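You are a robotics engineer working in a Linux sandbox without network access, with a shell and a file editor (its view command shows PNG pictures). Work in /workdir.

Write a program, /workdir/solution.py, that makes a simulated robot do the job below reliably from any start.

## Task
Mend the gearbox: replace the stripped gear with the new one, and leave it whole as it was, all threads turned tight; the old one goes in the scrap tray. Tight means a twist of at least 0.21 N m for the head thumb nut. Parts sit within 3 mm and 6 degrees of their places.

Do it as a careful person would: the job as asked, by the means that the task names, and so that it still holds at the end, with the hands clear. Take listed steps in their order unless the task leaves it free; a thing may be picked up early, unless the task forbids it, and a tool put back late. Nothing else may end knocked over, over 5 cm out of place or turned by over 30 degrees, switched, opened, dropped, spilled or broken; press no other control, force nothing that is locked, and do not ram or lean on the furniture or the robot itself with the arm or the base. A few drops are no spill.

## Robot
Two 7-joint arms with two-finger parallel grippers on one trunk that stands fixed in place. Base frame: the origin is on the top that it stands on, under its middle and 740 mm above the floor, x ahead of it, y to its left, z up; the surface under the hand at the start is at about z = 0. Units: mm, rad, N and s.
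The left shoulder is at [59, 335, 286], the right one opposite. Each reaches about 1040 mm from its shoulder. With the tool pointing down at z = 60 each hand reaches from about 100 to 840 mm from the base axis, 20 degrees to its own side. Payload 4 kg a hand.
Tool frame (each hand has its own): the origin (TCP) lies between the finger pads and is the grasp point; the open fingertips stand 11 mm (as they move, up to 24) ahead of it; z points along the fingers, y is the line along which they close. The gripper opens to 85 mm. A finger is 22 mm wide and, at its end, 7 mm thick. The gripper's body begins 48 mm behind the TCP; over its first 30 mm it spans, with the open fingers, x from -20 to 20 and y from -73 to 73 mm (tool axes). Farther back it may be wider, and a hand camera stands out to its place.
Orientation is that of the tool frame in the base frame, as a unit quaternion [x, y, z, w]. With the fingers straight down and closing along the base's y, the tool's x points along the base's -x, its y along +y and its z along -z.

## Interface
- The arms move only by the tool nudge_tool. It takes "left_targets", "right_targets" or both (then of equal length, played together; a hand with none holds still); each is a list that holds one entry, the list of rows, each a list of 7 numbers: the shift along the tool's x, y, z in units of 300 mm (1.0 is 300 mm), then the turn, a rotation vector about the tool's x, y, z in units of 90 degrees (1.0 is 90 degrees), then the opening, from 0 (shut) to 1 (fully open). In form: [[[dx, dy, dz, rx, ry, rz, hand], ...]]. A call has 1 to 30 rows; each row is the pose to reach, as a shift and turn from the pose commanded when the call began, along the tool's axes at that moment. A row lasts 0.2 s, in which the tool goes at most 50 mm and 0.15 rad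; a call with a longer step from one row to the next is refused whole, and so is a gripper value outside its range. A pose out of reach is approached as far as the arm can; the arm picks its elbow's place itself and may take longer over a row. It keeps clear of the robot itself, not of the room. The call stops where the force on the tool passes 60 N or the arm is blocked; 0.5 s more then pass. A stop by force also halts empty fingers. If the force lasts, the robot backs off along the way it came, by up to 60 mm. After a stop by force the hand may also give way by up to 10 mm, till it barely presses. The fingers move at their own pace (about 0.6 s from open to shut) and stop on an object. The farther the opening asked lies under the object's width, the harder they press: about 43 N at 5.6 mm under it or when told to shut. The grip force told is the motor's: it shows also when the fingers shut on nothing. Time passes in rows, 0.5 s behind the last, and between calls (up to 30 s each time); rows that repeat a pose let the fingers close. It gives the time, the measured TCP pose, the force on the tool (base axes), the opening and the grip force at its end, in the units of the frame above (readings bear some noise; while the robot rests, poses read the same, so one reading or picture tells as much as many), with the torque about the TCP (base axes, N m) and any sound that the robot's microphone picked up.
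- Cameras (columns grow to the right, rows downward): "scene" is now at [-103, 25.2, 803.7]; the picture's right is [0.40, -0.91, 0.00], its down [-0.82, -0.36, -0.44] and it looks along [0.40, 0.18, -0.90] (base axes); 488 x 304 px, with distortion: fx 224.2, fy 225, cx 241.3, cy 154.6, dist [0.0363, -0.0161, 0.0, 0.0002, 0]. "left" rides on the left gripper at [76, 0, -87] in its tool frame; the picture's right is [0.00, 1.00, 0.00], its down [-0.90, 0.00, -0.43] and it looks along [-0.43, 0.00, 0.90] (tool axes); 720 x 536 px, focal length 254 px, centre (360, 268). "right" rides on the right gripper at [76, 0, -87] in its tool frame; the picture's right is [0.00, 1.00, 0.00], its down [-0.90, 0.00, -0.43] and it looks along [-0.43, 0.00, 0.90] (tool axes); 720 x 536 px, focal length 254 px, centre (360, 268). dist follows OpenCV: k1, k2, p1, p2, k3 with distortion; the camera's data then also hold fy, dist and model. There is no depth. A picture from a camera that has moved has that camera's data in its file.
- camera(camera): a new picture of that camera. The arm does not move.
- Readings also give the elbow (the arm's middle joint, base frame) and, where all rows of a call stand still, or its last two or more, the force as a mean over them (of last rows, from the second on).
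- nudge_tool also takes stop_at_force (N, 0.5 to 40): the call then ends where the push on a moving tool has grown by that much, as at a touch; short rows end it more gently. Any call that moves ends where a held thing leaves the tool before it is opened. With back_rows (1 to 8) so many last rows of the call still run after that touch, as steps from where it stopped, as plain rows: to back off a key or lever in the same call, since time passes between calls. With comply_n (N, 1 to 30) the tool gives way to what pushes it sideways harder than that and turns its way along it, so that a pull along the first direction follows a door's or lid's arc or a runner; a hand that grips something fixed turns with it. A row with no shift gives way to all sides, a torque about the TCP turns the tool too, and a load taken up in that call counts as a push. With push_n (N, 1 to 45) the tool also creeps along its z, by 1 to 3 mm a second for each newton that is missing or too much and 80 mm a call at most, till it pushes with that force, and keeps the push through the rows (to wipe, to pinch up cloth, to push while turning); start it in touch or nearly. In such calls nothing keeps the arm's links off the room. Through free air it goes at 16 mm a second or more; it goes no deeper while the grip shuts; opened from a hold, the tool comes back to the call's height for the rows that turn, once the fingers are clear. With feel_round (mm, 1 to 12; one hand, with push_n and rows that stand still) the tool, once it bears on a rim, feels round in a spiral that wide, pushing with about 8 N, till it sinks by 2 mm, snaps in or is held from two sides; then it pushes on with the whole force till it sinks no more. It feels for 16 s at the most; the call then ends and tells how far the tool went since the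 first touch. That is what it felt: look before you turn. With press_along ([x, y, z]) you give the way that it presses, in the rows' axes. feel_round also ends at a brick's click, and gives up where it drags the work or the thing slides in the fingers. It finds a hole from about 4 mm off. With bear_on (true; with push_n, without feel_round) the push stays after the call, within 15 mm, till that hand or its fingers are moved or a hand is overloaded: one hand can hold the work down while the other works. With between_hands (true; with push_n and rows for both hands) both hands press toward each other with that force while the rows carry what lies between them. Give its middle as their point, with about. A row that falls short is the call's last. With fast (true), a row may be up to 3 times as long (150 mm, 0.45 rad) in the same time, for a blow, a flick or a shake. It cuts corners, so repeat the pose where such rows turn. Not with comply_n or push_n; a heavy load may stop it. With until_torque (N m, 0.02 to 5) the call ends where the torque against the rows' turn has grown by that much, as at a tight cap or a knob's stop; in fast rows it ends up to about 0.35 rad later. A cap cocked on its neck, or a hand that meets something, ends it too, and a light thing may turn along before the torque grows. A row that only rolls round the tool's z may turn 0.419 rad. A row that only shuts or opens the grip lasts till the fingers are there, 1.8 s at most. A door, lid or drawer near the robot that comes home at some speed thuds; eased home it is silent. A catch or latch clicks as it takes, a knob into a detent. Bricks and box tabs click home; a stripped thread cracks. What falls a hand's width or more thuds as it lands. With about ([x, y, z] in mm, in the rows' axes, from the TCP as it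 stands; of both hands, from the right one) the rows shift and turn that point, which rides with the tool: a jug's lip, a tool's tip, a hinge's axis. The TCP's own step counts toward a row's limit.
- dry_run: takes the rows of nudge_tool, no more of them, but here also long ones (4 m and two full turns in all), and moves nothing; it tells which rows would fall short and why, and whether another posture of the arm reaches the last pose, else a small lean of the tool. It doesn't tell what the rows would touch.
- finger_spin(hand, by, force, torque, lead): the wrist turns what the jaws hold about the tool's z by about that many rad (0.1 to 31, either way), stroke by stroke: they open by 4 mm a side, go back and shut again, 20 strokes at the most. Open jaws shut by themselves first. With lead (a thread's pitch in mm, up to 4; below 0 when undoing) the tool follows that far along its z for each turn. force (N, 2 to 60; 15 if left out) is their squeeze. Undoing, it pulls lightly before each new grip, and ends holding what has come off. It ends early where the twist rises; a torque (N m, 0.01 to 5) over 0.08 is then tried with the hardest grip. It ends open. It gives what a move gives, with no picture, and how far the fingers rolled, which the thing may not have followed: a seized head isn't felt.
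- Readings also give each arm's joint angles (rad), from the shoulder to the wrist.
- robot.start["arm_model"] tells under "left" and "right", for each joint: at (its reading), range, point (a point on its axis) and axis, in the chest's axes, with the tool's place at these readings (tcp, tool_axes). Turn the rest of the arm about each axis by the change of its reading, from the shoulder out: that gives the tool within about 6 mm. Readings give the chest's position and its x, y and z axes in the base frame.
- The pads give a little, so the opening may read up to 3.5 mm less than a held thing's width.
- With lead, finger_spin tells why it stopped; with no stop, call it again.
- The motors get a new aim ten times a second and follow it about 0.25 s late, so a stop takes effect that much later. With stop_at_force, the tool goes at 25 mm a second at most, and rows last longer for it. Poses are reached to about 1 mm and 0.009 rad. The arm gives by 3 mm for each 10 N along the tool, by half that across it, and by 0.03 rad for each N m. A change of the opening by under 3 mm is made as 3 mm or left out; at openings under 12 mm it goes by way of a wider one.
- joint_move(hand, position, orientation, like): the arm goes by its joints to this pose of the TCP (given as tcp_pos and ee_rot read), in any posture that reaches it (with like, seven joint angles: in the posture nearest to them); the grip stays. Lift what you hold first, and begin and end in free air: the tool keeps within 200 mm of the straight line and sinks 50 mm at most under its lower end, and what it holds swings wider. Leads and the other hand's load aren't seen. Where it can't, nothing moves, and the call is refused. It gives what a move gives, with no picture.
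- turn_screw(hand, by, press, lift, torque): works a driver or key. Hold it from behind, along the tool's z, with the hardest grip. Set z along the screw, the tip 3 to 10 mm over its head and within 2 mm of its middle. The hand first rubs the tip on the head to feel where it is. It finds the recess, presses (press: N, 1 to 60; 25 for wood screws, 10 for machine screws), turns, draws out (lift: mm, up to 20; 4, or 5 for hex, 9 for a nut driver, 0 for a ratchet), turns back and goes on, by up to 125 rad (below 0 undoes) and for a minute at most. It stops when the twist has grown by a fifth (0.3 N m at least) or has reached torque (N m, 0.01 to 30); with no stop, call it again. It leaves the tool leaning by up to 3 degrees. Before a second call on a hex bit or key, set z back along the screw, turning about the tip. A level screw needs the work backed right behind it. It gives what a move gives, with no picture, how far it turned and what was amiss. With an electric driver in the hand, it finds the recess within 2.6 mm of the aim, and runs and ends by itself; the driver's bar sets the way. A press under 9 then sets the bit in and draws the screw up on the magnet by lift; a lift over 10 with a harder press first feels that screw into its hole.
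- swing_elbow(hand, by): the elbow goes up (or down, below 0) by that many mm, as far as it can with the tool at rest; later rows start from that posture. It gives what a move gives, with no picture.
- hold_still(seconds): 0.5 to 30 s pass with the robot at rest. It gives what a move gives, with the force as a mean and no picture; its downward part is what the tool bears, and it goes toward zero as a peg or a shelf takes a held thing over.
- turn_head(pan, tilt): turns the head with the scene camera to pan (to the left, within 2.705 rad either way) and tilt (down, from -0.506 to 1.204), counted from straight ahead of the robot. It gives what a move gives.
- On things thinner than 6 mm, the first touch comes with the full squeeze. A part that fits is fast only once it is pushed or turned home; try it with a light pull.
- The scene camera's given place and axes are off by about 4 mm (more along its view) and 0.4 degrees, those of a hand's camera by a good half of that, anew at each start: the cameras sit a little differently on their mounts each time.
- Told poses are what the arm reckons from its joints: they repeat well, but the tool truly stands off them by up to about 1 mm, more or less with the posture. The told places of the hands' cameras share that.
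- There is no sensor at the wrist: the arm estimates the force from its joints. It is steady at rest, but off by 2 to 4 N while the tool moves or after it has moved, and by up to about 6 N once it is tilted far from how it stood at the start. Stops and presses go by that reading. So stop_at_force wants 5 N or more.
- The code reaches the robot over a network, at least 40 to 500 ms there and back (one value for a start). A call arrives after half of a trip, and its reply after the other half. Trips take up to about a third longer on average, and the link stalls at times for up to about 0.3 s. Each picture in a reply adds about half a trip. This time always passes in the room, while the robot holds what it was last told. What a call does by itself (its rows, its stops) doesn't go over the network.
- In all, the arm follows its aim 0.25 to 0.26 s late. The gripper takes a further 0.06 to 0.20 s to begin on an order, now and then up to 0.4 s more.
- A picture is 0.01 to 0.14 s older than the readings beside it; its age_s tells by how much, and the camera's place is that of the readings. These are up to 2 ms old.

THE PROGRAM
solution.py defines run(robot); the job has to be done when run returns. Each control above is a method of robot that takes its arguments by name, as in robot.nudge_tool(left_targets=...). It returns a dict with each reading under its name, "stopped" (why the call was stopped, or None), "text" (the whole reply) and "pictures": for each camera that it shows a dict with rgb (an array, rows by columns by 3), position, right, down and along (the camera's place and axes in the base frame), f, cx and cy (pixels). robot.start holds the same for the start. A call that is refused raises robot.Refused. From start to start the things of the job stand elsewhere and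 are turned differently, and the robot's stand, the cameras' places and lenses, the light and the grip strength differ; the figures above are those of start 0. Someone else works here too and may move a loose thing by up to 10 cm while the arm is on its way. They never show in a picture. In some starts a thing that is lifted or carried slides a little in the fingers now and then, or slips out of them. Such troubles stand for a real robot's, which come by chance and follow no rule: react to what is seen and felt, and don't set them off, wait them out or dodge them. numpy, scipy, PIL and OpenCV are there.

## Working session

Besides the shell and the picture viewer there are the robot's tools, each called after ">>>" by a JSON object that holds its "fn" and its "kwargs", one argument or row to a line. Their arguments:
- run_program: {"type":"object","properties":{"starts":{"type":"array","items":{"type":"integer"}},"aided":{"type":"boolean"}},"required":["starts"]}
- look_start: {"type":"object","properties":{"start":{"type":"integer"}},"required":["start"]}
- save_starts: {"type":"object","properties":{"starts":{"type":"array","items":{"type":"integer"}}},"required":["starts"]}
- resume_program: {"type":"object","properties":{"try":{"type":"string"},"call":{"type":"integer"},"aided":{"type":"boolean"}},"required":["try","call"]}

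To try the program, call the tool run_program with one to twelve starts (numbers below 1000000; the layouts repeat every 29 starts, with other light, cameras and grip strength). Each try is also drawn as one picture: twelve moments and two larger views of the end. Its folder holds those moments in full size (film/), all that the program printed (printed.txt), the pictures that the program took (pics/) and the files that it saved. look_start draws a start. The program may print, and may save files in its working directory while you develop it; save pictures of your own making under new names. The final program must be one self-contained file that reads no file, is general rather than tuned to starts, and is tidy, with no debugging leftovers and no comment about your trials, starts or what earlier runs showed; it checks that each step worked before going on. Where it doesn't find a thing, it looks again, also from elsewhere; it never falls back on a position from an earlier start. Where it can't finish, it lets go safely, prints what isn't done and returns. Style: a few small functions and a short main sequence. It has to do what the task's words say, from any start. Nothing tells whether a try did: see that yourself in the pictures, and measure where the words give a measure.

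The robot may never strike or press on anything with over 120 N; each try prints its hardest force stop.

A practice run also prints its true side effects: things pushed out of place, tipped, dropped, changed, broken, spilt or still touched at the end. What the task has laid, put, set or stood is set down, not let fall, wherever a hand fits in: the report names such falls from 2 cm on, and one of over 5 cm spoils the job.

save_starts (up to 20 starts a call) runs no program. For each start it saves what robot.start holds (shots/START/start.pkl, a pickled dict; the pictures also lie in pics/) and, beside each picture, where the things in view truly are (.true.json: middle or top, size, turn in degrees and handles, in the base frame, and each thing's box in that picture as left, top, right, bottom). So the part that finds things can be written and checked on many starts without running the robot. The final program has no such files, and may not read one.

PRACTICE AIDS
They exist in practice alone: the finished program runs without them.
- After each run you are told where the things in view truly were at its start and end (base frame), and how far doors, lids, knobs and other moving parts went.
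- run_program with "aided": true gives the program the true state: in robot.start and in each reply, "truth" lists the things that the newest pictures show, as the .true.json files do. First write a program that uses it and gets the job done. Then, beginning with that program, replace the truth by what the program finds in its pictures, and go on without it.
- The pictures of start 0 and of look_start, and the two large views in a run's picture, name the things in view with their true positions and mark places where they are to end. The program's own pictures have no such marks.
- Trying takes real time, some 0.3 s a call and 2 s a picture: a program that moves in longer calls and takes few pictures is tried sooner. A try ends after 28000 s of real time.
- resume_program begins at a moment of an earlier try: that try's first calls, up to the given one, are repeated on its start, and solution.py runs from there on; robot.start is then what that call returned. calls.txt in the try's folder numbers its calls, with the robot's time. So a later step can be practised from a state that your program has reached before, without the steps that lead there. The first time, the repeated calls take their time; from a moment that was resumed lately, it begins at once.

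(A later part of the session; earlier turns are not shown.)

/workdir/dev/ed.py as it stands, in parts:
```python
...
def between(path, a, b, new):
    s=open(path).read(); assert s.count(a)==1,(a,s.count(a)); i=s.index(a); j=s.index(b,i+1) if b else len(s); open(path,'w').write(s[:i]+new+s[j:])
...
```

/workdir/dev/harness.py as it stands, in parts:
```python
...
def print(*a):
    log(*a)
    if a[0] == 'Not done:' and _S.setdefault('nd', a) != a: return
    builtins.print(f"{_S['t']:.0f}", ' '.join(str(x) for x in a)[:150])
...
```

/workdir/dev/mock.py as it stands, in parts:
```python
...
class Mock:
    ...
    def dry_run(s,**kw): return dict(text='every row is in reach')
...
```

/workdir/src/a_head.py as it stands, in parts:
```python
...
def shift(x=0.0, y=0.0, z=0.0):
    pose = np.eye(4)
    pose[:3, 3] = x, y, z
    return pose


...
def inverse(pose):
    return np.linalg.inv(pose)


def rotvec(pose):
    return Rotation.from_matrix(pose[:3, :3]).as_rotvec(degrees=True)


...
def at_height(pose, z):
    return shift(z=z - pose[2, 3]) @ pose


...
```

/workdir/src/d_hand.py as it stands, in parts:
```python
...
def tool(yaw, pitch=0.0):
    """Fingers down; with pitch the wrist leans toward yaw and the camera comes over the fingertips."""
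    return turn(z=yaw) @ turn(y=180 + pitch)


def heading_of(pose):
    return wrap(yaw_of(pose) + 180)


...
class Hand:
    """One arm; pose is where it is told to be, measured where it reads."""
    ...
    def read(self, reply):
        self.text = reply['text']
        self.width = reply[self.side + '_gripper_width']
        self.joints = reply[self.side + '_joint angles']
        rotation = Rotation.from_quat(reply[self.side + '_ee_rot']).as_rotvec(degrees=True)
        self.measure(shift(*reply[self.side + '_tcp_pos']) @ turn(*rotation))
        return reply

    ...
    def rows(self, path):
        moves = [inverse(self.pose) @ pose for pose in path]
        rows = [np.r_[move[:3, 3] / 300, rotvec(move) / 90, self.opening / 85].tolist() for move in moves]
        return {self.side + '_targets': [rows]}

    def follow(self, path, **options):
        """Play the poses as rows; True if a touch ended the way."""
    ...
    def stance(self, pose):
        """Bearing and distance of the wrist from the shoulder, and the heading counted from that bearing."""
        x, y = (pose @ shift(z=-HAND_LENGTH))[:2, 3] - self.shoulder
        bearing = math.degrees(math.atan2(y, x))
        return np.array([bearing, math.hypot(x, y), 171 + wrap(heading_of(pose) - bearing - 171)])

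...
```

```bash
cd /workdir; cat src/e_bench.py
```

```text
# ---------------------------------------------------------------- bench

LOOKOUTS = [shift(x, y, 330) @ tool(yaw, 28) for x, y, yaw in (
    (290, 200, 70), (290, 20, 90), (290, -150, 90), (250, 330, 0), (430, 200, 30), (220, -280, 90))]
POSTURE = [0.0, 0.4, -0.4, 1.8, -0.3, 0.8, 1.9]
PARKED = shift(330, -480, 430) @ tool(0), [-0.9, 0.2, -0.3, 1.4, 0.0, 1.5, 2.0]
PROBES = [np.array([x, y, 0, 0, 0, yaw]) for x, y, yaw in (
    (0, 0, 0), (0, 0, 0), (1.2, 0, 0.8), (-1.2, 0, -0.8), (0, 1.2, 1.6), (0, -1.2, -1.6),
    (1.6, 1.6, 0.4), (-1.6, -1.6, -0.4), (1.6, -1.6, 2.4), (-1.6, 1.6, -2.4))]
SEEN = 0.55


class Bench:
    """What is known about the table, and the moves of the working hand over it."""

    def __init__(self, robot):
        self.robot, self.hand, self.other = robot, Hand(robot, 'left'), Hand(robot, 'right')
        self.old, self.new = make_gear('stripped gear', 'tan'), make_gear('new gear', 'green')
        self.stack = make_stack()
        self.built = [self.old, *self.stack]
        whole = PLATE + [solid for part in self.built for solid in placed(part.shape, shift(z=part.seat))]
        self.gearbox, self.tray = Thing('gearbox', whole, 360), Thing('scrap tray', TRAY, 90)
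        self.clutter, self.heading = None, 90.0

    # Seeing

    def survey(self):
        """Find the gearbox, the new gear and the tray, and map what else stands about."""
        self.other.rest_at(*PARKED)
        self.hand.rest_at(LOOKOUTS[0], POSTURE)
        scores, views = dict.fromkeys((self.gearbox, self.new, self.tray), SEEN), []
        for lookout in LOOKOUTS:
            self.hand.move(lookout)
            views.append(self.hand.look())
            for thing in scores:
                poses = [at_height(shift(*lookout[:3, 3]), 0) @ turn(z=yaw) for yaw in range(0, thing.period or 1, 10)]
                _, pose = scan(views[-1], thing.shape, poses, around(300, 5), 5)
                score, pose = track(views[-1], thing.shape, pose, thing.period, around(20, 1.3))
                if score > scores[thing]:
                    scores[thing], thing.pose, thing.lost = score, pose, False
            if len(views) >= 3 and not any(thing.lost for thing in scores):
                break
        else:
            raise Setback('not found: ' + ', '.join(thing.name for thing in scores if thing.lost))
        views += self.calibrate()
        bases = [disc('steel', 60, 0, 200, shift(*arm['point'][0][:2]))
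                 for arm in (self.robot.start['arm_model'][side] for side in ('left', 'right'))]
        known = [solid for thing in scores for solid in placed(thing.shape, thing.pose)]
        self.clutter = np.maximum(clutter_heights(views, known), relief(bases))

    def calibrate(self):
        """Measure the mast from several sides, and with it how the camera sits on the hand."""
        box, views = self.gearbox, []
        self.hand.mount, self.heading = np.eye(4), 90 + wrap(yaw_of(box.pose) - 90, 180)
        for yaw, pitch in ((self.heading, 30), (0, 0), (110, 0), (215, 0)):
            self.hand.move(shift(*box.pose[:2, 3], 195) @ tool(yaw, pitch))
            views.append(self.hand.look())
            if pitch:
                _, box.pose = max((track(views[0], box.shape, box.pose @ turn(z=half), 360) for half in (0, 180)),
                                  key=lambda found: found[0])
        box.pose, self.hand.mount = refine(views, box.shape, box.pose, (5, 5, 5, 0, 0, 3), (2, 2, 3, 0.3, 0.3, 0.3))
        if min(match(view, box.shape, box.pose) for view in views) < 0.45:
            raise Setback('the gearbox does not show clearly')
        box.pose, self.heading = at_height(box.pose, 0), 90 + wrap(yaw_of(box.pose) - 90, 180)
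        for part in self.built:
            part.pose, part.lost = box.pose @ shift(z=part.seat), False
        return views

    def on_mast(self, part):
        return apart(part.pose, self.gearbox.pose) < 4 and part.pose[2, 3] < MAST_TOP and tilt_of(part.pose) < 20

    def heights(self, but=None):
        """The height of all that is known, but for one thing and what the hand holds."""
        solids = placed(FRAME, self.gearbox.pose)
        for thing in (self.tray, self.new, *self.built):
            if not thing.lost and thing not in (but, self.hand.held):
                solids += placed(TRAY_WALLS if thing is self.tray else thing.shape, thing.pose)
        return np.maximum(self.clutter, relief(solids))

    def spot(self, view, thing, lying, radius):
        """Where within a radius a thing that lies like this fits the picture best."""
        places = lying[:3, 3] + around(radius, 4)
        places = places[lookup(self.clutter, cells(places)) < 30]
        places[:, 2] = -apply(lying, cloud(thing.shape))[:, 2].min()
        if thing is not self.tray:
            places[:, 2] += lookup(self.heights(thing), cells(places))
            places = places[np.linalg.norm(places[:, :2] - self.gearbox.pose[:2, 3], axis=1) > 20]
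        period = thing.period if tilt_of(lying) < 45 else 360
        yaws = np.arange(-period / 2, period / 2, 10) if period else [0]
        poses = [nudged(lying, [0, 0, 0, 0, 0, yaw]) for yaw in yaws]
        _, pose = scan(view, thing.shape, poses, places - [*lying[:2, 3], 0], 4)
        score, pose = track(view, thing.shape, pose, period)
        return score * (1 if tilt_of(pose) < 45 else 0.85), pose

    def spot_on_mast(self, view, part):
        """How far down the mast a part is, and how it is turned."""
        shape, top = part.shape, part.seat + cloud(part.shape)[:, 2].max()
        if top < MAST_TOP:
            shape = [solid for solid in shape if solid[0] != 'hole']
            view.hide(placed([disc('steel', 5, top, MAST_TOP)], self.gearbox.pose))
        pose = shift(*self.gearbox.pose[:2, 3], part.pose[2, 3]) @ turn(z=yaw_of(part.pose))
        if part.lost:
            poses = [at_height(pose, z) @ turn(z=yaw) for yaw in range(0, part.period or 1, 10)
                     for z in (part.seat, PIN_TOP, MAST_SHOULDER, MAST_TOP) if z >= part.seat]
            _, pose = scan(view, shape, poses, around(0, 1), 3, exposed=0.4)
        score, pose = track(view, shape, pose, part.period, around(0, 1), lift=4, exposed=0.4)
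        pose[:3, 3] = *self.gearbox.pose[:2, 3], part.seat if abs(pose[2, 3] - part.seat) < part.play else pose[2, 3]
        return score, pose

    def see(self, thing, radius=115):
        """Measure a thing in a new picture; it counts as lost if it does not show."""
        view, found = self.hand.look(), []
        for other in (self.new, *self.built):
            if other is not thing and not other.lost and not self.on_mast(other):
                view.hide(placed(other.shape, other.pose))
        if thing.seat and (thing.lost or self.on_mast(thing)):
            found.append(self.spot_on_mast(view, thing))
        if thing.lost:
            here = shift(*thing.pose[:2, 3]) @ turn(z=yaw_of(thing.pose))
            found += [self.spot(view, thing, here @ way, radius) for way in (np.eye(4), *thing.tumbles)]
        elif not self.on_mast(thing):
            found.append(self.spot(view, thing, thing.pose, radius))
        score, pose = max(found, key=lambda found: found[0])
        thing.lost = score < SEEN
        if not thing.lost:
            thing.pose = pose
        return not thing.lost

    def search(self, thing):
        """Look for a lost thing from over where it was, then from the lookouts."""
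        above = [shift(*thing.pose[:2, 3], 220) @ tool(yaw, 30) for yaw in (self.heading, 0)]
        for lookout, radius in [(pose, 200) for pose in above] + [(pose, 500) for pose in LOOKOUTS]:
            if self.hand.reaches(self.route(lookout)):
                self.travel(lookout)
                if self.see(thing, radius):
                    return
        raise Setback(f'the {thing.name} is not to be seen')

    # Moving

    def route(self, goal):
        """The way to the goal, or to as low over it as is clear; a load is carried no higher than need be."""
        hand, heights = self.hand, np.maximum(cv2.dilate(self.heights(), brush(12)), 32) + 8
        way, bulk = hand.way(goal), hand.bulk()
        floors = [pose[2, 3] + sunk(heights, apply(pose, bulk)) for pose in way]
        needs = maximum_filter1d(floors, 3)
        ahead = np.maximum.accumulate(needs[::-1])[::-1]
        levels = np.minimum(np.maximum.accumulate(needs), ahead) if hand.held else np.maximum(ahead, np.array(way)[:, 2, 3])
        first, *middle, last = map(at_height, way, levels)
        corners = [hand.pose, first, first, *middle, last, last, at_height(goal, max(floors[-1], goal[2, 3]))]
        return [pose for leg in zip(corners, corners[1:]) for pose in steps(*leg, 25)]

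    def travel(self, goal):
        self.hand.follow(self.route(goal))

    def choose(self, poses, bulk, heights):
        """The first of the tool's poses that is clear and in reach."""
        clear = (pose for pose in poses if sunk(heights, apply(pose, bulk)) < 1)
        for pose in itertools.islice(clear, 40):
            if self.hand.reaches([*self.route(pose), pose]):
                return pose
        raise Setback('no pose of the hand is clear and in reach')

    def handiest(self, poses):
        """The poses that point down enough, the easiest first; at the mast, those with the usual heading."""
        def cost(pose):
            askew = abs(wrap(heading_of(pose) - self.heading))
            return askew if apart(pose, self.gearbox.pose) < 20 else self.hand.strain(pose) + 0.3 * askew

        return sorted((pose for pose in poses if tilt_of(pose) > 130), key=cost)

    def grasp(self, part):
        """The tool's pose in the frame of the part."""
        pitch = part.pitch if tilt_of(part.pose) < 45 else 55
        first, step = (0, 180) if part.period == 180 else (self.heading - yaw_of(part.pose), 15)
        poses = [part.pose @ pinch(first + yaw, pitch, part.width, part.lip) for yaw in range(0, 360, step)]
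        pose = self.choose(self.handiest(poses), self.hand.bulk(part.width + SPARE), self.heights(part))
        return inverse(part.pose) @ pose

    def reach(self, part):
        """Bring the open jaws round a part, looking again on the way."""
        for _ in range(6):
            if part.lost:
                self.search(part)
            expected, grasp = part.pose, self.grasp(part)
            self.hand.grip(part.width + SPARE)
            self.travel(expected @ grasp)
            if self.see(part) and np.abs(change(expected, part.pose)).max() < 8:
                break
        else:
            raise Setback(f'the {part.name} does not stay in view')
        goal = part.pose @ grasp
        self.hand.move(at_height(goal, self.hand.pose[2, 3]))
        if self.hand.feel(goal[2, 3] - self.hand.pose[2, 3], 10) and self.hand.pose[2, 3] > goal[2, 3] + 4:
            raise Setback(f'the fingers met something on the way to the {part.name}')

    def take(self, part):
        if self.hand.held is not part:
            self.reach(part)
            self.hand.grip(0)
            if abs(self.hand.width - part.width) > 3.5:
                raise Setback(f'the fingers missed the {part.name}')
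            self.hand.hold(part)

    def lift_off(self, part):
        if self.on_mast(part) and self.hand.feel(MAST_TOP + 8 - part.pose[2, 3], 15):
            raise Setback(f'the {part.name} sticks on the mast')

    def lower(self, part, floor, force=6):
        """Let the held part down until it touches; how far above the floor it then is."""
        self.hand.feel(floor - 6 - part.pose[2, 3], force)
        return part.pose[2, 3] - floor

    def release(self):
        self.hand.release()
        self.travel(self.hand.pose)

    def set_down(self, part, floor):
        if self.lower(part, floor) > 6:
            raise Setback(f'something is under the {part.name}')
        part.pose = shift(*part.pose[:2, 3], floor) @ turn(z=yaw_of(part.pose))
        self.release()
        if not self.see(part):
            raise Setback(f'the {part.name} is not where it was put')

    # Steps of the job

    def unscrew(self, nut):
        self.reach(nut)
        if self.hand.spin('come off', by=-25, force=30, lead=-1.0) is None:
            raise Setback('the nut does not come off')
        nut.pose = self.hand.measured @ inverse(pinch(0, 0, nut.width, nut.lip))
        self.hand.hold(nut)

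    def lay_aside(self, part):
        """Stand a part upright on a free patch of the table beside the gearbox."""
        self.take(part)
        self.lift_off(part)
        middle = apply(shift(*self.gearbox.pose[:2, 3]) @ turn(z=self.heading), np.array([-150, 50, 0]))
        offsets = around(300, 12)
        places = middle + offsets[np.argsort(np.linalg.norm(offsets, axis=1))]
        poses = (self.handiest([self.hand.carrying(place, self.heading - yaw) for yaw in (0, 30, 60)])[0] for place in places)
        self.travel(self.choose(poses, self.hand.bulk(part.width + SPARE), cv2.dilate(self.heights(), brush(28))))
        self.set_down(part, 0)

    def in_tray(self, gear):
        return np.abs((inverse(self.tray.pose) @ gear.pose)[:3, 3]).max() < 25

    def scrap(self, gear):
        self.take(gear)
        self.lift_off(gear)
        for _ in range(5):
            if self.tray.lost:
                self.search(self.tray)
            expected = self.tray.pose
            poses = [self.hand.carrying([*expected[:2, 3], TRAY_FLOOR], self.heading + yaw) for yaw in range(0, 360, 15)]
            self.travel(self.choose(self.handiest(poses), self.hand.bulk(gear.width + SPARE), self.heights()))
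            if self.see(self.tray) and apart(expected, self.tray.pose) < 6:
                break
        self.set_down(gear, TRAY_FLOOR)
        if not (self.see(self.tray) and self.in_tray(gear)):
            raise Setback('the stripped gear is not in the tray')

    def over_seat(self, part):
        """The tool's pose that has the held part over its seat, at its present height."""
        heading = self.heading
        if part.period:
            heading += wrap(yaw_of(self.gearbox.pose) + heading_of(inverse(self.hand.offset)) - heading, part.period)
        return self.hand.carrying([*self.gearbox.pose[:2, 3], part.pose[2, 3]], heading)

    def slide_on(self, part):
        """Let the held part down the mast; where it catches, try a little to the side."""
        if not self.on_mast(part):
            self.travel(self.over_seat(part))
        for probe in PROBES:
            if part.pose[2, 3] > MAST_TOP - 15:
                score, pose = track(self.hand.look(), part.shape, part.pose, part.period, lift=1, exposed=0.3)
                if score > SEEN:
                    part.pose = pose
                    self.hand.hold(part)
            self.hand.move(nudged(self.hand.pose, change(self.hand.measured, self.over_seat(part)) + probe))
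            if self.lower(part, part.seat, 8) < 4:
                return
            self.hand.feel(4, 15)
        raise Setback(f'the {part.name} does not go down to its seat')

    def seated(self, part):
        error = change(self.gearbox.pose @ shift(z=part.seat), part.pose)
        return self.on_mast(part) and abs(error[2]) < 5 and (not part.period or abs(wrap(error[5], part.period)) < 2.5)

    def fit(self, part):
        for _ in range(4):
            self.take(part)
            if tilt_of(part.pose) > 3:
                self.lay_aside(part)
                continue
            self.slide_on(part)
            self.release()
            if self.see(part) and self.seated(part):
                return
        raise Setback(f'the {part.name} does not sit right')

    def screw_on(self, nut):
        if self.on_mast(nut):
            self.unscrew(nut)
        nut.seat = THREAD_START
        self.fit(nut)
        self.reach(nut)
        turns = self.hand.spin('rose to the torque', by=25, force=20, lead=1.0, torque=0.35)
        self.release()
        if turns is None or abs(turns - THREAD_TURNS) > 1.3:
            raise Setback('the nut does not get tight at the end of its thread')

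    def let_go(self):
        """Stand down what the hand holds, open it and lift it clear."""
        part = self.hand.held
        if part:
            try:
                self.lay_aside(part)
            except Setback:
                if self.hand.held:
                    self.lower(part, 0)
        self.hand.release()
        with suppress(Setback):
            self.hand.move(at_height(self.hand.pose, max(300, self.hand.pose[2, 3])))
        if self.hand.pose[2, 3] < 200:
            raise Setback('the hand does not come clear')
        self.hand.rest_at(LOOKOUTS[0], POSTURE)

    def attempt(self, step, *things):
        """Do a step of the job, starting it anew after a setback; True once it has worked."""
        for retry in range(6):
            try:
                if retry:
                    self.let_go()
                step(*things)
                return True
            except Setback as setback:
                print('Setback:', setback)
        return False


def run(robot):
    bench = Bench(robot)
    *stack, nut = bench.stack
    plan = [(bench.survey,), (bench.unscrew, nut),
            *((bench.lay_aside, part) for part in (nut, *reversed(stack))),
            (bench.scrap, bench.old),
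            *((bench.fit, part) for part in (bench.new, *stack)),
            (bench.screw_on, nut)]
    while plan and bench.attempt(*plan[0]):
        plan.pop(0)
    with suppress(Setback):
        bench.let_go()
    for step, *things in plan:
        print('Not done:', step.__name__.replace('_', ' '), *(thing.name for thing in things))
    if not plan:
        print('The gearbox is mended.')
```

```bash
cd /workdir; cat src/c_vision.py; cat dev/harness.py; cat dev/logs.py; ls runs | tail -15
```

```text
# ---------------------------------------------------------------- vision

def camera_pose(picture):
    pose = np.eye(4)
    pose[:3] = np.array([picture[key] for key in ('right', 'down', 'along', 'position')]).T
    return pose


def classify(log):
    """For each pixel, which of the colours it may have; brightness counts for less than hue."""
    brightness = log.mean(2)
    table = np.median(log[(brightness >= np.median(brightness)) & (np.ptp(log, axis=2) < 0.5)], 0)
    metric = np.eye(3) - 0.25
    pixels, tints = (log - table) @ metric, TINTS @ metric
    misses = np.sqrt(np.abs((pixels ** 2).sum(2, keepdims=True) - 2 * pixels @ tints.T + (tints ** 2).sum(1)))
    return (misses < misses.min(2, keepdims=True) + 0.25) | (np.arange(len(tints)) == HOLE)


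class View:
    """One picture with the place of its camera; what the gripper hides is masked."""

    def __init__(self, picture, mount=np.eye(4), gripper=()):
        self.pose = camera_pose(picture) @ mount
        self.lens = np.array([[picture['f'], 0, picture['cx']], [0, picture['f'], picture['cy']], [0, 0, 1]])
        self.rgb = cv2.GaussianBlur(np.asarray(picture['rgb'], np.float32), (0, 0), 0.6)
        self.log = np.log(self.rgb + 15)
        self.colours = classify(self.log)
        self.hidden = np.zeros(self.log.shape[:2], np.uint8)
        self.hidden[[0, -1]] = self.hidden[:, [0, -1]] = 1
        self.hide(gripper)

    def hide(self, shape):
        for _, vertices in shape:
            fill(self.hidden, self.project(vertices), 1, margin=2)

    def project(self, points):
        rays = apply(inverse(self.pose), points) @ self.lens.T
        return rays[..., :2] / np.maximum(rays[..., 2:], 1) - 0.5


def fill(image, pixels, value, margin=0):
    hull = cv2.convexHull(np.clip(pixels * 16, -1e6, 1e6).astype(np.int32))
    cv2.fillConvexPoly(image, hull, value, shift=4)
    if margin:
        cv2.polylines(image, [hull], True, value, 2 * margin + 1, shift=4)


def lookup(image, pixels, *layer):
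    """Nearest pixels of an image; outside it, those of its border."""
    column, row = (np.clip(np.rint(pixels[..., i]), 0, image.shape[1 - i] - 1).astype(int) for i in (0, 1))
    return image[(row, column, *layer)]


def outline(view, shape, pose, spacing):
    """Points on the visible edges of a shape, their picture normals, and the colours inside and outside."""
    facing = np.sign(apply(inverse(pose), view.pose[:3, 3])[2])
    solids = sorted(shape, key=lambda solid: round((facing * solid[1][:, 2]).max(), 3))
    colours = np.array([BACKGROUND] + [list(COLOURS).index(colour) for colour, _ in solids])
    labels = np.zeros(view.hidden.shape, np.uint8)
    points, normals, owners = [], [], []
    for label, (_, vertices) in enumerate(solids, 1):
        pixels = view.project(apply(pose, vertices))
        fill(labels, pixels, label)
        hull = cv2.convexHull(pixels.astype(np.float32), returnPoints=False).ravel()
        sides = pixels[np.roll(hull, -1)] - pixels[hull]
        lengths = np.linalg.norm(sides, axis=1) + 1e-9
        ends = np.cumsum(lengths)
        count = int(np.clip(ends[-1] / spacing, 20, 200))
        marks = (np.arange(count) + 0.5) * ends[-1] / count
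        side = np.searchsorted(ends, marks)
        back = ((ends[side] - marks) / lengths[side])[:, None]
        points.append(vertices[hull[side]] * back + vertices[np.roll(hull, -1)[side]] * (1 - back))
        normals.append(sides[side, ::-1] * (1, -1) / lengths[side, None])
        owners.append(np.full(count, label))
    points, normals, owners = (np.concatenate(x) for x in (points, normals, owners))
    pixels = view.project(apply(pose, points))
    inner, outer = lookup(labels, pixels - 1.5 * normals), lookup(labels, pixels + 2.5 * normals)
    keep = (inner == owners) & (outer < owners) & (colours[owners] != colours[outer]) & (colours[owners] != BACKGROUND)
    return points[keep], normals[keep], colours[owners[keep]], colours[outer[keep]]


def rise(values, inside, outside):
    """What colour differences tell for an edge; steel may be lighter or darker than its background."""
    step = (values * (WEIGHTS[inside] - WEIGHTS[outside])).sum(-1)
    return np.where((inside == STEEL) & (outside == BACKGROUND), 6 * np.abs(step), step)


def contrast(view, pixels, normals, inside, outside, reach):
    """How well each edge point shows, from 0 to 1; nan where it is hidden."""
    inner, outer = pixels - reach * normals, pixels + reach * normals
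    step = np.clip(rise(lookup(view.log, inner) - lookup(view.log, outer), inside, outside) / 0.5, 0, 1)
    return np.where(lookup(view.hidden, pixels), np.nan, step * lookup(view.colours, inner, inside))


def rating(shown, inside, exposed):
    """How well an outline shows, from 0 to 1: the edges of each of its colours have to.

    Hidden edges count as missing where less than the share exposed is in sight.
    """
    members = (inside[:, None] == np.unique(inside)).astype(float)
    hits, due = np.nan_to_num(shown) @ members, np.maximum(np.isfinite(shown) @ members, exposed * members.sum(0))
    overall = hits.sum(-1, keepdims=True) / (due.sum(-1, keepdims=True) + 1)
    return np.sqrt(overall[..., 0] * ((hits + 3 * overall) / (due + 3)).min(-1, initial=1)) * (10 * np.sum(inside != STEEL) > len(inside))


def around(radius, step):
    """Level offsets on a grid within a radius."""
    line = np.arange(-(radius // step), radius // step + 1) * step
    grid = np.stack(np.meshgrid(line, line, [0.0]), -1).reshape(-1, 3)
    return grid[np.linalg.norm(grid, axis=1) <= radius]


def scan(view, shape, poses, offsets, step, exposed=0.6):
    """Try the shape at each pose with each offset, then closer round the best ones; the top score and its pose."""
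    best = 0.0, poses[0]
    for pose in poses:
        scale = view.lens[0, 0] / abs(view.pose[2, 3] - pose[2, 3])
        points, *edge = outline(view, shape, pose, 2 * scale)
        if len(points) < 12 or not len(offsets):
            continue

        def ranked(tried, stride, reach):
            pixels = view.project(apply(pose, points[::stride]) + tried[:, None])
            shown = contrast(view, pixels, *(x[::stride] for x in edge), max(1.5, reach * scale))
            scores = rating(shown, edge[1][::stride], exposed)
            return scores.max(), tried[np.argsort(-scores)]

        _, left = ranked(offsets, max(1, len(points) // 16), 0.8 * step)
        _, left = ranked(left[:100 + len(left) // 50], 1, 0.8 * step)
        score, left = ranked((left[:20, None] + around(step / 2, step / 3)).reshape(-1, 3), 1, 0.4 * step)
        if score > best[0]:
            best = float(score), shift(*left[0]) @ pose
    return best


def find_edges(view, shape, pose, reach):
    """Search along the outline's normals: shape points, normals and the pixels of their edges."""
    points, normals, *colours = outline(view, shape, pose, 2.0)
    pixels = view.project(apply(pose, points))
    steps = np.arange(-reach - 1, reach + 1.01, 0.25)
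    lines = (pixels[:, None] + steps[:, None] * normals[:, None]).astype(np.float32)
    if not len(lines):
        return points, normals, pixels
    profile = cv2.remap(view.rgb, lines, None, cv2.INTER_LINEAR)
    slope = rise(profile[:, :-8] - profile[:, 8:], *(colour[:, None] for colour in colours))
    steps = steps[4:-4]
    peak = (slope * (1 - 0.4 * (steps / reach) ** 2)).argmax(1)
    near = np.abs(steps - steps[peak, None]) <= 1.5
    mass = np.maximum(slope - 0.6 * slope[np.arange(len(peak)), peak, None], 0) * near + 1e-9
    edges = pixels + normals * ((mass * steps).sum(1) / mass.sum(1))[:, None]
    clear = ~lookup(view.hidden, lines).any(1)
    keep = clear & (contrast(view, edges, normals, *colours, 2) > 0.3)
    return points[keep], normals[keep], edges[keep]


def refine(views, shape, pose, slack, mount_slack=(0,) * 6):
    """Fit the shape's outline to the pictures; slack tells how far each of x, y, z and the turns may be off.

    Gives the pose and the correction of the camera's mount.
    """
    slack = np.array([*slack, *mount_slack], float)
    free, values = slack > 0, np.zeros((slack > 0).sum())
    told = [view.pose for view in views]

    def unpack(values):
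        by = np.zeros(12)
        by[free] = values * slack[free]
        return nudged(pose, by[:6]), nudged(np.eye(4), by[6:])

    def errors(values, edges):
        fitted, mount = unpack(values)
        gaps = []
        for view, camera, (points, normals, pixels) in zip(views, told, edges):
            view.pose = camera @ mount
            gaps.append(((view.project(apply(fitted, points)) - pixels) * normals).sum(1))
        gaps = np.concatenate(gaps)
        return np.r_[np.sign(gaps) * np.sqrt(np.log1p((gaps / 0.8) ** 2)), values]

    for reach in (6, 4, 2.5, 2):
        edges = [find_edges(view, shape, unpack(values)[0], reach) for view in views]
        values = least_squares(errors, values, args=(edges,), method='lm', xtol=1e-3).x
        errors(values, edges)
    return unpack(values)


def match(view, shape, pose, exposed=0.3):
    """The share of the visible outline that the picture confirms."""
    points, *edge = outline(view, shape, pose, 2.0)
    return float(rating(contrast(view, view.project(apply(pose, points)), *edge, 2), edge[1], exposed))


def track(view, shape, pose, period, offsets=around(8, 1.3), lift=0.0, exposed=0.6):
    """Measure a shape that is about at pose plus one of the offsets; how well it matches, and its pose."""
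    turns = range(-9, 10, 3) if period else [0]
    _, pose = scan(view, shape, [nudged(pose, [0, 0, 0, 0, 0, yaw]) for yaw in turns], offsets, 1.3, exposed)
    pose, _ = refine([view], shape, pose, (3, 3, lift, 0, 0, 4 * bool(period)))
    return match(view, shape, pose, exposed), pose



# ---- dev harness
import pickle, builtins, traceback, time, sys
_f = open('verbose.txt', 'w'); _LOG = []; _S = dict(t=0, truth=[], bench=None)
def log(*a):
    _f.write(f"{_S['t']:6.1f} " + ' '.join(str(x) for x in a) + '\n'); _f.flush()
def print(*a):
    log(*a)
    if a[0] == 'Not done:' and _S.setdefault('nd', a) != a: return
    builtins.print(f"{_S['t']:.0f}", ' '.join(str(x) for x in a)[:150])
np.set_printoptions(precision=1, suppress=True, linewidth=200)
_H = {'new gear': 23, 'stripped gear': 23, 'bearing block': 12, 'swash plate': 18, 'rotor head': 30, 'shaft collar': 14, 'thumb nut': 13, 'scrap tray': 26}
def _true(thing):
    for t in _S['truth']:
        if t['name'].endswith(thing.name) and 'centre' in t:
            mid = (thing.pose @ shift(0, -5 * (thing.name == 'swash plate'), _H[thing.name] / 2))[:3, 3]
            return f"true {t['centre']} {t['yaw']} tilt {t['tilt']} ERR {mid - t['centre']} {wrap(yaw_of(thing.pose) - t['yaw'], thing.period or 1e-9):.1f}"
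    return 'no truth'
def _p(pose): return f"{pose[:3, 3]} y{yaw_of(pose):.1f} t{tilt_of(pose):.0f}"
_read = Hand.read
def read(self, reply):
    _S['t'] = reply['clock']
    extra = [l[:110] for l in reply['text'].split('\n') if not l.startswith(('left_', 'right_', 'chest', 'head pan', 'clock', 'stops so far', 'left joints', 'right joints'))]
    r = _read(self, reply)
    if not reply.get('pictures'): log('      .', self.side[0], self.measured[:3, 3], f'h{heading_of(self.measured):.0f} p{180 - tilt_of(self.measured):.0f} w{self.width}', 'F', reply[self.side + '_wrist_force'], 'q', np.array(self.joints), extra or '')
    return r
Hand.read = read
_look = Hand.look
def look(self):
    m = self.measured; v = _look(self); h = self; self = _S['bench']; log('    settle', change(m, h.measured), 'err', change(h.pose, h.measured))
    st = {t.name: (t.pose.copy() if t.pose is not None else None, t.lost) for t in (self.gearbox, self.tray, self.new, *self.built)}
    _LOG.append(dict(t=_S['t'], pic=_S['pic'], truth=_S['truth'], tool=h.measured.copy(), width=h.width, mount=h.mount, state=st, held=h.held and h.held.name, by=sys._getframe(1).f_code.co_name))
    return v
Hand.look = look
_View = View.__init__
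def _vinit(self, picture, *a):
    p = dict(picture); p['rgb'] = cv2.imencode('.png', np.asarray(p['rgb']))[1]; _S['pic'] = p; _View(self, picture, *a)
View.__init__ = _vinit
_track = track
def track(view, shape, pose, period, *a, **k):
    s, p = _track(view, shape, pose, period, *a, **k); log(f'    track #{len(_LOG) - 1} {s:.2f}', _p(p))
    h = _S['bench'].hand.held
    if h and shape is h.shape: q, h.pose = h.pose, p; log('    held', change(q, p), _true(h)); h.pose = q
    return s, p
_see = Bench.see
def see(self, thing, *a):
    r = _see(self, thing, *a); log('   see', thing.name, r, _p(thing.pose), _true(thing)); return r
Bench.see = see
def _wrap(name):
    f = getattr(Bench, name)
    def g(self, *a, **k):
        _S['bench'] = self; log(name.upper(), *(x.name for x in a if isinstance(x, Thing))); r = f(self, *a, **k)
        if name == 'lower': log('   lower ->', round(r, 1))
        if name == 'survey': log('   box', _p(self.gearbox.pose), 'mount', change(np.eye(4), self.hand.mount))
        return r
    g.__name__ = name; setattr(Bench, name, g)
for _n in ('survey', 'unscrew', 'lay_aside', 'scrap', 'fit', 'screw_on', 'let_go', 'search', 'take', 'slide_on', 'lower'): _wrap(_n)
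_run = run
class _Robot:
    def __init__(self, robot): self._r = robot
    def __getattr__(self, n): return getattr(self._r, n)
    def camera(self, **k):
        r = self._r.camera(**k); _S['truth'] = r.get('truth', []); return r
def run(robot):
    t0 = time.time(); robot = _Robot(robot)
    try: _run(robot)
    except Exception: builtins.print(traceback.format_exc()[-700:]); log(traceback.format_exc())
    log('wall', time.time() - t0)
    pickle.dump((_LOG, _S['bench'].clutter), open('log.pkl', 'wb'))
import pickle,glob,numpy as np,cv2,sys,os
def load_src():
    S={}
    src=''.join(open('/workdir/src/'+f).read() for f in sorted(os.listdir('/workdir/src')) if f.endswith('.py'))
    exec(compile(src,'src','exec'),S); return S
def entries(pat):
    for f in sorted(glob.glob(f'/workdir/runs/{pat}/log.pkl')):
        L,cl=pickle.load(open(f,'rb'))
        for i,e in enumerate(L):
            e['run']=f.split('/')[-2]; e['i']=i; e['clutter']=cl; yield e
def rgb(e): return cv2.imdecode(e['pic']['rgb'],1)
def view(S,e):
    p=dict(e['pic']); p['rgb']=rgb(e)
    return S['View'](p,e['mount'],S['placed'](S['jaws'](e['width']),e['tool']))
def truth(e,name):
    for t in e['truth']:
        if t['name'].endswith(name) and 'centre' in t: return t
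def montage(tiles,n,path):
    h,w=tiles[0].shape[:2]; tiles=tiles+[np.zeros_like(tiles[0])]*(-len(tiles)%n)
    cv2.imwrite(path,np.vstack([np.hstack(tiles[i:i+n]) for i in range(0,len(tiles),n)])[...,::-1])
def crop(im,c,r,size,text=''):
    t=cv2.resize(cv2.getRectSubPix(im,(int(2*r),int(2*r)),(float(c[0]),float(c[1]))),(size,size),interpolation=cv2.INTER_CUBIC)
    cv2.putText(t,text,(2,10),0,0.35,(255,0,255),1); return t
HT = {'new gear': 23, 'stripped gear': 23, 'bearing block': 12, 'swash plate': 18, 'rotor head': 30, 'shaft collar': 14, 'thumb nut': 13, 'scrap tray': 26}
def things(S):
    return {t.name:t for t in [S['make_gear']('stripped gear','tan'),S['make_gear']('new gear','green'),*S['make_stack'](),S['Thing']('scrap tray',S['TRAY'],90)]}
def true_pose(S,e,name):
    t=truth(e,name)
    if t is None or t['tilt']>3: return None
    return S['shift'](*t['centre'])@S['turn'](z=t['yaw'])@S['shift'](0,5*(name=='swash plate'),-HT[name]/2)
def bench_at(S,e):
    class H0:
        held=None
        def look(self): return view(S,e)
    b=S['Bench'].__new__(S['Bench']); b.hand=H0(); T=things(S); b.old,b.new,b.tray=T['stripped gear'],T['new gear'],T['scrap tray']
    b.stack=[T[n] for n in ('bearing block','shaft collar','swash plate','rotor head','thumb nut')]; b.built=[b.old,*b.stack]
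    b.gearbox=T['gearbox']=S['Thing']('gearbox',S['PLATE'],360); b.clutter=e['clutter']
    for n,t in T.items():
        p,t.lost=e['state'][n]; t.pose=None if p is None else p.copy()
    if e['held']: b.hand.held=T[e['held']]
    return b,T
021_start49
021_start50
021_start53
021_start55
021_start57
022_start29
022_start30
022_start31
022_start34
022_start35
022_start39
022_start45
022_start53
022_start54
022_start57
```

```bash
cd /workdir; grep -n -A32 "UNSCREW" runs/022_start29/verbose.txt | cut -c1-250 | head -70; ls runs/022_start29; grep -n -i "dry" runs/022_start29/calls.txt | head; head -50 runs/022_start29/calls.txt | cut -c1-200
```

```text
30:  37.4 UNSCREW thumb nut
31-  39.9       . l [312.1 -90.4 194.6] h-145 p0 w47.3 F [1.2, -0.7, 0.6] q [ 1.3  0.5  0.4  1.5 -0.2  1.1 -1.5] 
32-  44.5       . l [314.9 -90.  172.7] h90 p0 w47.3 F [-2.4, -1.3, 0.9] q [ 0.9  0.6 -0.2  1.6  0.1  1.   0.4] 
33-  44.5     settle [-0.7  0.8 -0.1 -0.   0.  -0. ] err [-0.8  0.9  0.3 -0.  -0.1  0. ]
34-  44.5     track #7 0.87 [315.1 -89.2 129.5] y-89.8 t0
35-  44.5    see thumb nut True [315.1 -90.1 130. ] y-89.8 t0 true [315.0, -90.0, 136.0] -90.0 tilt 0 ERR [ 0.1 -0.1  0.5] -0.0
36-  46.1       . l [314.9 -90.  172.6] h90 p0 w47.3 F [-2.5, -1.4, 1.3] q [ 0.9  0.6 -0.2  1.6  0.1  1.   0.4] 
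37-  47.8       . l [314.8 -90.5 155.6] h90 p0 w47.3 F [-0.4, -3.2, 2.0] q [ 0.9  0.6 -0.2  1.6  0.1  1.   0.4] 
38- 111.8       . l [315.9 -89.5 158. ] h-30 p1 w47.5 F [-2.9, -0.7, 2.0] q [ 1.6  0.7  1.   1.6 -0.7  1.2 -3.1] ['fingers rolled: -13.614', 'strokes: 5']
39- 183.1       . l [315.8 -89.7 160.1] h-30 p0 w47.5 F [-0.9, -1.3, 0.7] q [ 1.6  0.8  1.   1.6 -0.7  1.2 -3.1] ['fingers rolled: -12.566', 'strokes: 5']
40- 252.4       . l [315.1 -89.3 167.4] h-30 p0 w31.7 F [-2.3, -2.7, 1.7] q [ 1.7  0.8  1.1  1.6 -0.7  1.3 -3. ] ['fingers rolled: -12.566', 'strokes: 5', 'stopped: it has come off its thread and is still held']
41- 252.4 LAY_ASIDE thumb nut
42- 252.4 TAKE thumb nut
43- 253.7       . l [315.5 -88.9 176. ] h-30 p0 w31.7 F [0.4, -1.1, 0.9] q [ 1.7  0.8  1.2  1.6 -0.8  1.3 -3. ] 
44- 253.7 Setback: no pose of the hand is clear and in reach
45- 253.7 LET_GO
46- 253.7 LAY_ASIDE thumb nut
47- 253.7 TAKE thumb nut
48- 253.7 LOWER thumb nut
49- 271.3       . l [315.3 -89.4 162.6] h-30 p0 w31.7 F [-1.5, -3.3, 0.7] q [ 1.7  0.8  1.2  1.6 -0.8  1.3 -3. ] ['stopped in row 6 (left hand): the force on the tool changed by as much as was asked; the commanded pose now li']
50- 271.3    lower -> 136.9
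51- 272.4       . l [315.3 -89.4 162.6] h-30 p0 w47.5 F [-1.5, -2.9, 0.4] q [ 1.7  0.8  1.2  1.6 -0.8  1.3 -3. ] 
52- 274.4       . l [315.  -89.2 300.1] h-30 p0 w47.5 F [-2.4, -0.6, -0.4] q [ 1.7  0.7  1.4  1.3 -0.7  1.6 -3.1] 
53- 290.0       . l [289.7 200.5 330.3] h70 p28 w47.5 F [-2.2, -3.1, 1.3] q [ 0.1 -0.   0.1  1.9 -0.5  1.4  2. ] 
54- 290.0 LAY_ASIDE thumb nut
55- 290.0 TAKE thumb nut
56- 291.2       . l [289.8 200.5 330.3] h70 p28 w47.5 F [-1.9, -3.1, 1.3] q [ 0.1 -0.   0.1  1.9 -0.5  1.4  2. ] 
57- 296.3       . l [315.8 -90.3 180. ] h90 p1 w47.5 F [-1.0, -2.2, 2.9] q [ 1.   0.5 -0.   1.5  0.   1.   0.5] 
58- 297.4       . l [315.6 -89.9 179.5] h90 p0 w47.5 F [-1.9, -0.9, 1.0] q [ 1.   0.5 -0.   1.6  0.   1.   0.5] 
59- 297.4     settle [-0.6  0.9 -0.3 -0.  -0.  -0. ] err [-0.4  0.5 -0.1 -0.2 -0.   0.1]
60- 297.4     track #8 0.90 [315.1 -88.9 134.8] y-29.9 t0
61- 297.4    see thumb nut True [315.1 -90.1 130. ] y-29.9 t0 true [315.0, -90.0, 142.0] -36.0 tilt 0 ERR [ 0.1 -0.1 -5.5] -0.0
62- 298.7       . l [314.5 -91.1 179.3] h90 p0 w47.5 F [-1.3, -1.3, 1.0] q [ 1.   0.5 -0.   1.5  0.   1.   0.5] 
calls.txt
film
film.png
log.pkl
pics
printed.txt
solution.py
verbose.txt
17:17 38.5 s dry_run
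27:27 253.9 s dry_run
28:28 254.1 s dry_run
29:29 254.3 s dry_run
30:30 254.5 s dry_run
31:31 254.7 s dry_run
32:32 254.9 s dry_run
33:33 255.1 s dry_run
34:34 255.3 s dry_run
35:35 255.5 s dry_run
1 4.3 s joint_move
2 6.9 s joint_move
3 7.7 s nudge_tool
4 7.9 s camera
5 14.3 s nudge_tool
6 14.5 s camera
7 19.7 s nudge_tool
8 19.9 s camera
9 24.9 s nudge_tool
10 25.0 s camera
11 29.6 s nudge_tool
12 29.8 s camera
13 33.5 s nudge_tool
14 33.6 s camera
15 37.4 s nudge_tool
16 37.5 s camera
17 38.5 s dry_run
18 39.9 s nudge_tool
19 44.5 s nudge_tool
20 45.0 s camera
21 46.1 s nudge_tool
22 47.8 s nudge_tool
23 111.8 s finger_spin
24 183.1 s finger_spin
25 252.4 s finger_spin
26 253.7 s nudge_tool
27 253.9 s dry_run
28 254.1 s dry_run
29 254.3 s dry_run
30 254.5 s dry_run
31 254.7 s dry_run
32 254.9 s dry_run
33 255.1 s dry_run
34 255.3 s dry_run
35 255.5 s dry_run
36 255.7 s dry_run
37 255.9 s dry_run
38 256.1 s dry_run
39 256.2 s dry_run
40 256.4 s dry_run
41 256.6 s dry_run
42 256.8 s dry_run
43 257.0 s dry_run
44 257.2 s dry_run
45 257.4 s dry_run
46 257.7 s dry_run
47 257.9 s dry_run
48 258.1 s dry_run
49 258.3 s dry_run
50 258.4 s dry_run
```

```bash
cd /workdir; cat > dev/t_dry.py <<'EOF'

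def run(robot):
    h = Hand.__new__(Hand); h.robot, h.side, h.held = robot, 'left', None
    h.read(robot.start); h.pose, h.opening = h.measured, 0; h.shoulder = np.array([59., 335.])
    print(list(robot.start), h.joints, h.stance(h.pose))
    def dry(path): 
        t = robot.dry_run(**h.rows(path))['text']; print(len(path), t[:420].replace('\n', ' | '))
    goal = shift(265, -240, 180) @ tool(90)
    way = h.way(goal); print([round(heading_of(p)) for p in way])
    dry(way[::2]); dry(way[:12]); dry(way[:22]); dry([h.pose])
    dry([at_height(h.pose, 200)])
EOF
./build.sh dev/t_dry.py; cat build.sh
```

```text
1005 solution.py
#!/bin/sh
cd /workdir; cat src/a_head.py src/b_models.py src/c_vision.py src/c2_map.py src/d_hand.py src/e_bench.py "$@" > solution.py; python3 -m py_compile solution.py && wc -l solution.py; rm -rf __pycache__
```

>>> {"fn": "resume_program", "kwargs": {
  "try": "022_start29",
  "call": 26,
  "aided": true
}}

```text
start 29: the program ran to its end; ended at 255 s after 5 calls; force stops 0; side effects: rotor nut is still touched; picture: runs/023_start29/film.png
truly, at the start (base frame, mm): new gear middle [142.0, -9.0, 12.0], turned 178.0 degrees; bearing block middle [315.0, -90.0, 62.0], turned -90.0 degrees; swash plate middle [310.0, -90.0, 91.0], turned -90.0 degrees; rotor head middle [315.0, -90.0, 115.0], turned -90.0 degrees; head thumb nut middle [315.0, -90.0, 136.0], turned -90.0 degrees; stripped gear middle [315.0, -90.0, 44.0], turned -90.0 degrees; scrap tray top [265.0, 282.0, 4.0], turned 164.0 degrees; leaflet middle [548.0, -24.0, 133.0], turned -90.0 degrees; blue tool box lid middle [623.0, -445.0, 270.0], turned to -0.0 degrees (shut 0.0, open 100.0); tail rotor middle [620.0, 125.0, 541.0], turned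 to -0.0 degrees (shut 0.0, open 360.0); scrap tray middle [265.0, 282.0, 13.0], turned 164.0 degrees; blue tool box middle [631.0, -448.0, 115.0], turned 65.0 degrees; folded orange t-shirt middle [320.0, -473.0, 31.0], turned -89.0 degrees; folded orange t-shirt middle [328.0, -468.0, 10.0], turned -91.0 degrees
truly, at the end (base frame, mm): new gear middle [142.0, -9.0, 12.0], turned 178.0 degrees; bearing block middle [315.0, -90.0, 62.0], turned -90.0 degrees; swash plate middle [310.0, -90.0, 91.0], turned -90.0 degrees; rotor head middle [315.0, -90.0, 115.0], turned -90.0 degrees; head thumb nut middle [315.0, -89.0, 156.0], turned -36.0 degrees; stripped gear middle [315.0, -90.0, 44.0], turned -90.0 degrees; scrap tray top [265.0, 282.0, 4.0], turned 164.0 degrees; leaflet middle [548.0, -24.0, 133.0], turned -90.0 degrees; blue tool box lid middle [623.0, -445.0, 270.0], turned to -0.0 degrees (shut 0.0, open 100.0); folded orange t-shirt middle [320.0, -473.0, 31.0], turned -89.0 degrees; scrap tray middle [265.0, 282.0, 13.0], turned 164.0 degrees; folded orange t-shirt middle [328.0, -468.0, 10.0], turned -91.0 degrees; blue tool box middle [631.0, -448.0, 115.0], turned 65.0 degrees
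truly, parts that move: blue tool box lid turns from 0 (shut) to 100 (open) degrees: -0 at the start, -0 to -0 on the way, -0 at the end; tail rotor turns from 0 (shut) to 360 (open) degrees: -0 at the start, -0 to -0 on the way, -0 at the end
['stopped', 'text', 'clock', 'left_tcp_pos', 'left_ee_rot', 'left_wrist_force', 'left_wrist_torque', 'left_gripper_width', 'left_gripper_force', 'left_joint angles', 'left_elbow', 'right_tcp_pos', 'right_ee_rot', 'right_wrist_force', 'right_wrist_torque', 'right_gripper_width', 'right_gripper_force', 'right_joint angles', 'right_elbow', "left joints allow a turn about the tool's z of", 'chest position', 'chest axes', 'head pan, tilt', 'truth', 'pictures', 'arm_model'] [1.695, 0.815, 1.225, 1.583, -0.784, 1.307, -2.978] [-59.10253296 495.19203853  29.19466442]
[-30, -38, -46, -55, -63, -71, -80, -88, -96, -104, -113, -121, -129, -138, -146, -154, -162, -171, -179, 173, 165, 156, 148, 140, 131, 123, 115, 107, 98, 90]
15 left hand would fall short: row 12, 13, 14, 15 (row 12: joint 6, 7 at its end (1 is at the shoulder); short by 8.0 mm and 3.054 rad; another posture of the arm reaches the last pose)
12 every row is in reach
22 every row is in reach
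1 every row is in reach
1 every row is in reach
```

```bash
cd /workdir; python3 - <<'EOF'
exec(open('/workdir/dev/ed.py').read())
between(D, "    def rows(self, path):", "    def follow(self", '''    def rows(self, path):
        """The poses as nudge_tool takes them; turns go on past a half turn without a jump."""
        rows, before = [], np.zeros(3)
        for move in inverse(self.pose) @ np.array(path):
            rotation = rotvec(move)
            if np.linalg.norm(rotation - before) > 180:
                rotation *= 1 - 360 / np.linalg.norm(rotation)
            rows.append([*move[:3, 3] / 300, *rotation / 90, self.opening / 85])
            before = rotation
        return {self.side + '_targets': [np.array(rows).tolist()]}

''')
EOF
cat dev/ed.py; sed -n '/def rows/,/def follow/p' src/d_hand.py; ./build.sh dev/t_dry.py
```

```text
def sub(path, old, new):
    s=open(path).read(); assert s.count(old)==1,(path,old,s.count(old)); open(path,'w').write(s.replace(old,new))
def between(path, a, b, new):
    s=open(path).read(); assert s.count(a)==1,(a,s.count(a)); i=s.index(a); j=s.index(b,i+1) if b else len(s); open(path,'w').write(s[:i]+new+s[j:])
A,B,C,M,D,E=('/workdir/src/'+f for f in 'a_head.py b_models.py c_vision.py c2_map.py d_hand.py e_bench.py'.split())
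    def rows(self, path):
        """The poses as nudge_tool takes them; turns go on past a half turn without a jump."""
        rows, before = [], np.zeros(3)
        for move in inverse(self.pose) @ np.array(path):
            rotation = rotvec(move)
            if np.linalg.norm(rotation - before) > 180:
                rotation *= 1 - 360 / np.linalg.norm(rotation)
            rows.append([*move[:3, 3] / 300, *rotation / 90, self.opening / 85])
            before = rotation
        return {self.side + '_targets': [np.array(rows).tolist()]}

    def follow(self, path, **options):
1011 solution.py
```

>>> {"fn": "resume_program", "kwargs": {
  "try": "022_start29",
  "call": 26
}}

```text
start 29: the program ran to its end; ended at 255 s after 5 calls; force stops 0; side effects: rotor nut is still touched; picture: runs/024_start29/film.png
truly, at the start (base frame, mm): new gear middle [142.0, -9.0, 12.0], turned 178.0 degrees; bearing block middle [315.0, -90.0, 62.0], turned -90.0 degrees; swash plate middle [310.0, -90.0, 91.0], turned -90.0 degrees; rotor head middle [315.0, -90.0, 115.0], turned -90.0 degrees; head thumb nut middle [315.0, -90.0, 136.0], turned -90.0 degrees; stripped gear middle [315.0, -90.0, 44.0], turned -90.0 degrees; scrap tray top [265.0, 282.0, 4.0], turned 164.0 degrees; leaflet middle [548.0, -24.0, 133.0], turned -90.0 degrees; blue tool box lid middle [623.0, -445.0, 270.0], turned to -0.0 degrees (shut 0.0, open 100.0); tail rotor middle [620.0, 125.0, 541.0], turned to -0.0 degrees (shut 0.0, open 360.0); scrap tray middle [265.0, 282.0, 13.0], turned 164.0 degrees; blue tool box middle [631.0, -448.0, 115.0], turned 65.0 degrees; folded orange t-shirt middle [320.0, -473.0, 31.0], turned -89.0 degrees; folded orange t-shirt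 middle [328.0, -468.0, 10.0], turned -91.0 degrees
truly, at the end (base frame, mm): new gear middle [142.0, -9.0, 12.0], turned 178.0 degrees; bearing block middle [315.0, -90.0, 62.0], turned -90.0 degrees; swash plate middle [310.0, -90.0, 91.0], turned -90.0 degrees; rotor head middle [315.0, -90.0, 115.0], turned -90.0 degrees; head thumb nut middle [315.0, -89.0, 156.0], turned -36.0 degrees; stripped gear middle [315.0, -90.0, 44.0], turned -90.0 degrees; leaflet middle [548.0, -24.0, 133.0], turned -90.0 degrees; blue tool box lid middle [623.0, -445.0, 270.0], turned to -0.0 degrees (shut 0.0, open 100.0); folded orange t-shirt middle [320.0, -473.0, 31.0], turned -89.0 degrees; scrap tray middle [265.0, 282.0, 13.0], turned 164.0 degrees; folded orange t-shirt middle [328.0, -468.0, 10.0], turned -91.0 degrees; blue tool box middle [631.0, -448.0, 115.0], turned 65.0 degrees
truly, parts that move: blue tool box lid turns from 0 (shut) to 100 (open) degrees: -0 at the start, -0 to -0 on the way, -0 at the end; tail rotor turns from 0 (shut) to 360 (open) degrees: -0 at the start, -0 to -0 on the way, -0 at the end
['stopped', 'text', 'clock', 'left_tcp_pos', 'left_ee_rot', 'left_wrist_force', 'left_wrist_torque', 'left_gripper_width', 'left_gripper_force', 'left_joint angles', 'left_elbow', 'right_tcp_pos', 'right_ee_rot', 'right_wrist_force', 'right_wrist_torque', 'right_gripper_width', 'right_gripper_force', 'right_joint angles', 'right_elbow', "left joints allow a turn about the tool's z of", 'chest position', 'chest axes', 'head pan, tilt', 'pictures', 'arm_model'] [1.695, 0.815, 1.225, 1.583, -0.784, 1.307, -2.978] [-59.10253296 495.19203853  29.19466442]
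[-30, -38, -46, -55, -63, -71, -80, -88, -96, -104, -113, -121, -129, -138, -146, -154, -162, -171, -179, 173, 165, 156, 148, 140, 131, 123, 115, 107, 98, 90]
15 every row is in reach
12 every row is in reach
22 every row is in reach
1 every row is in reach
1 every row is in reach
```

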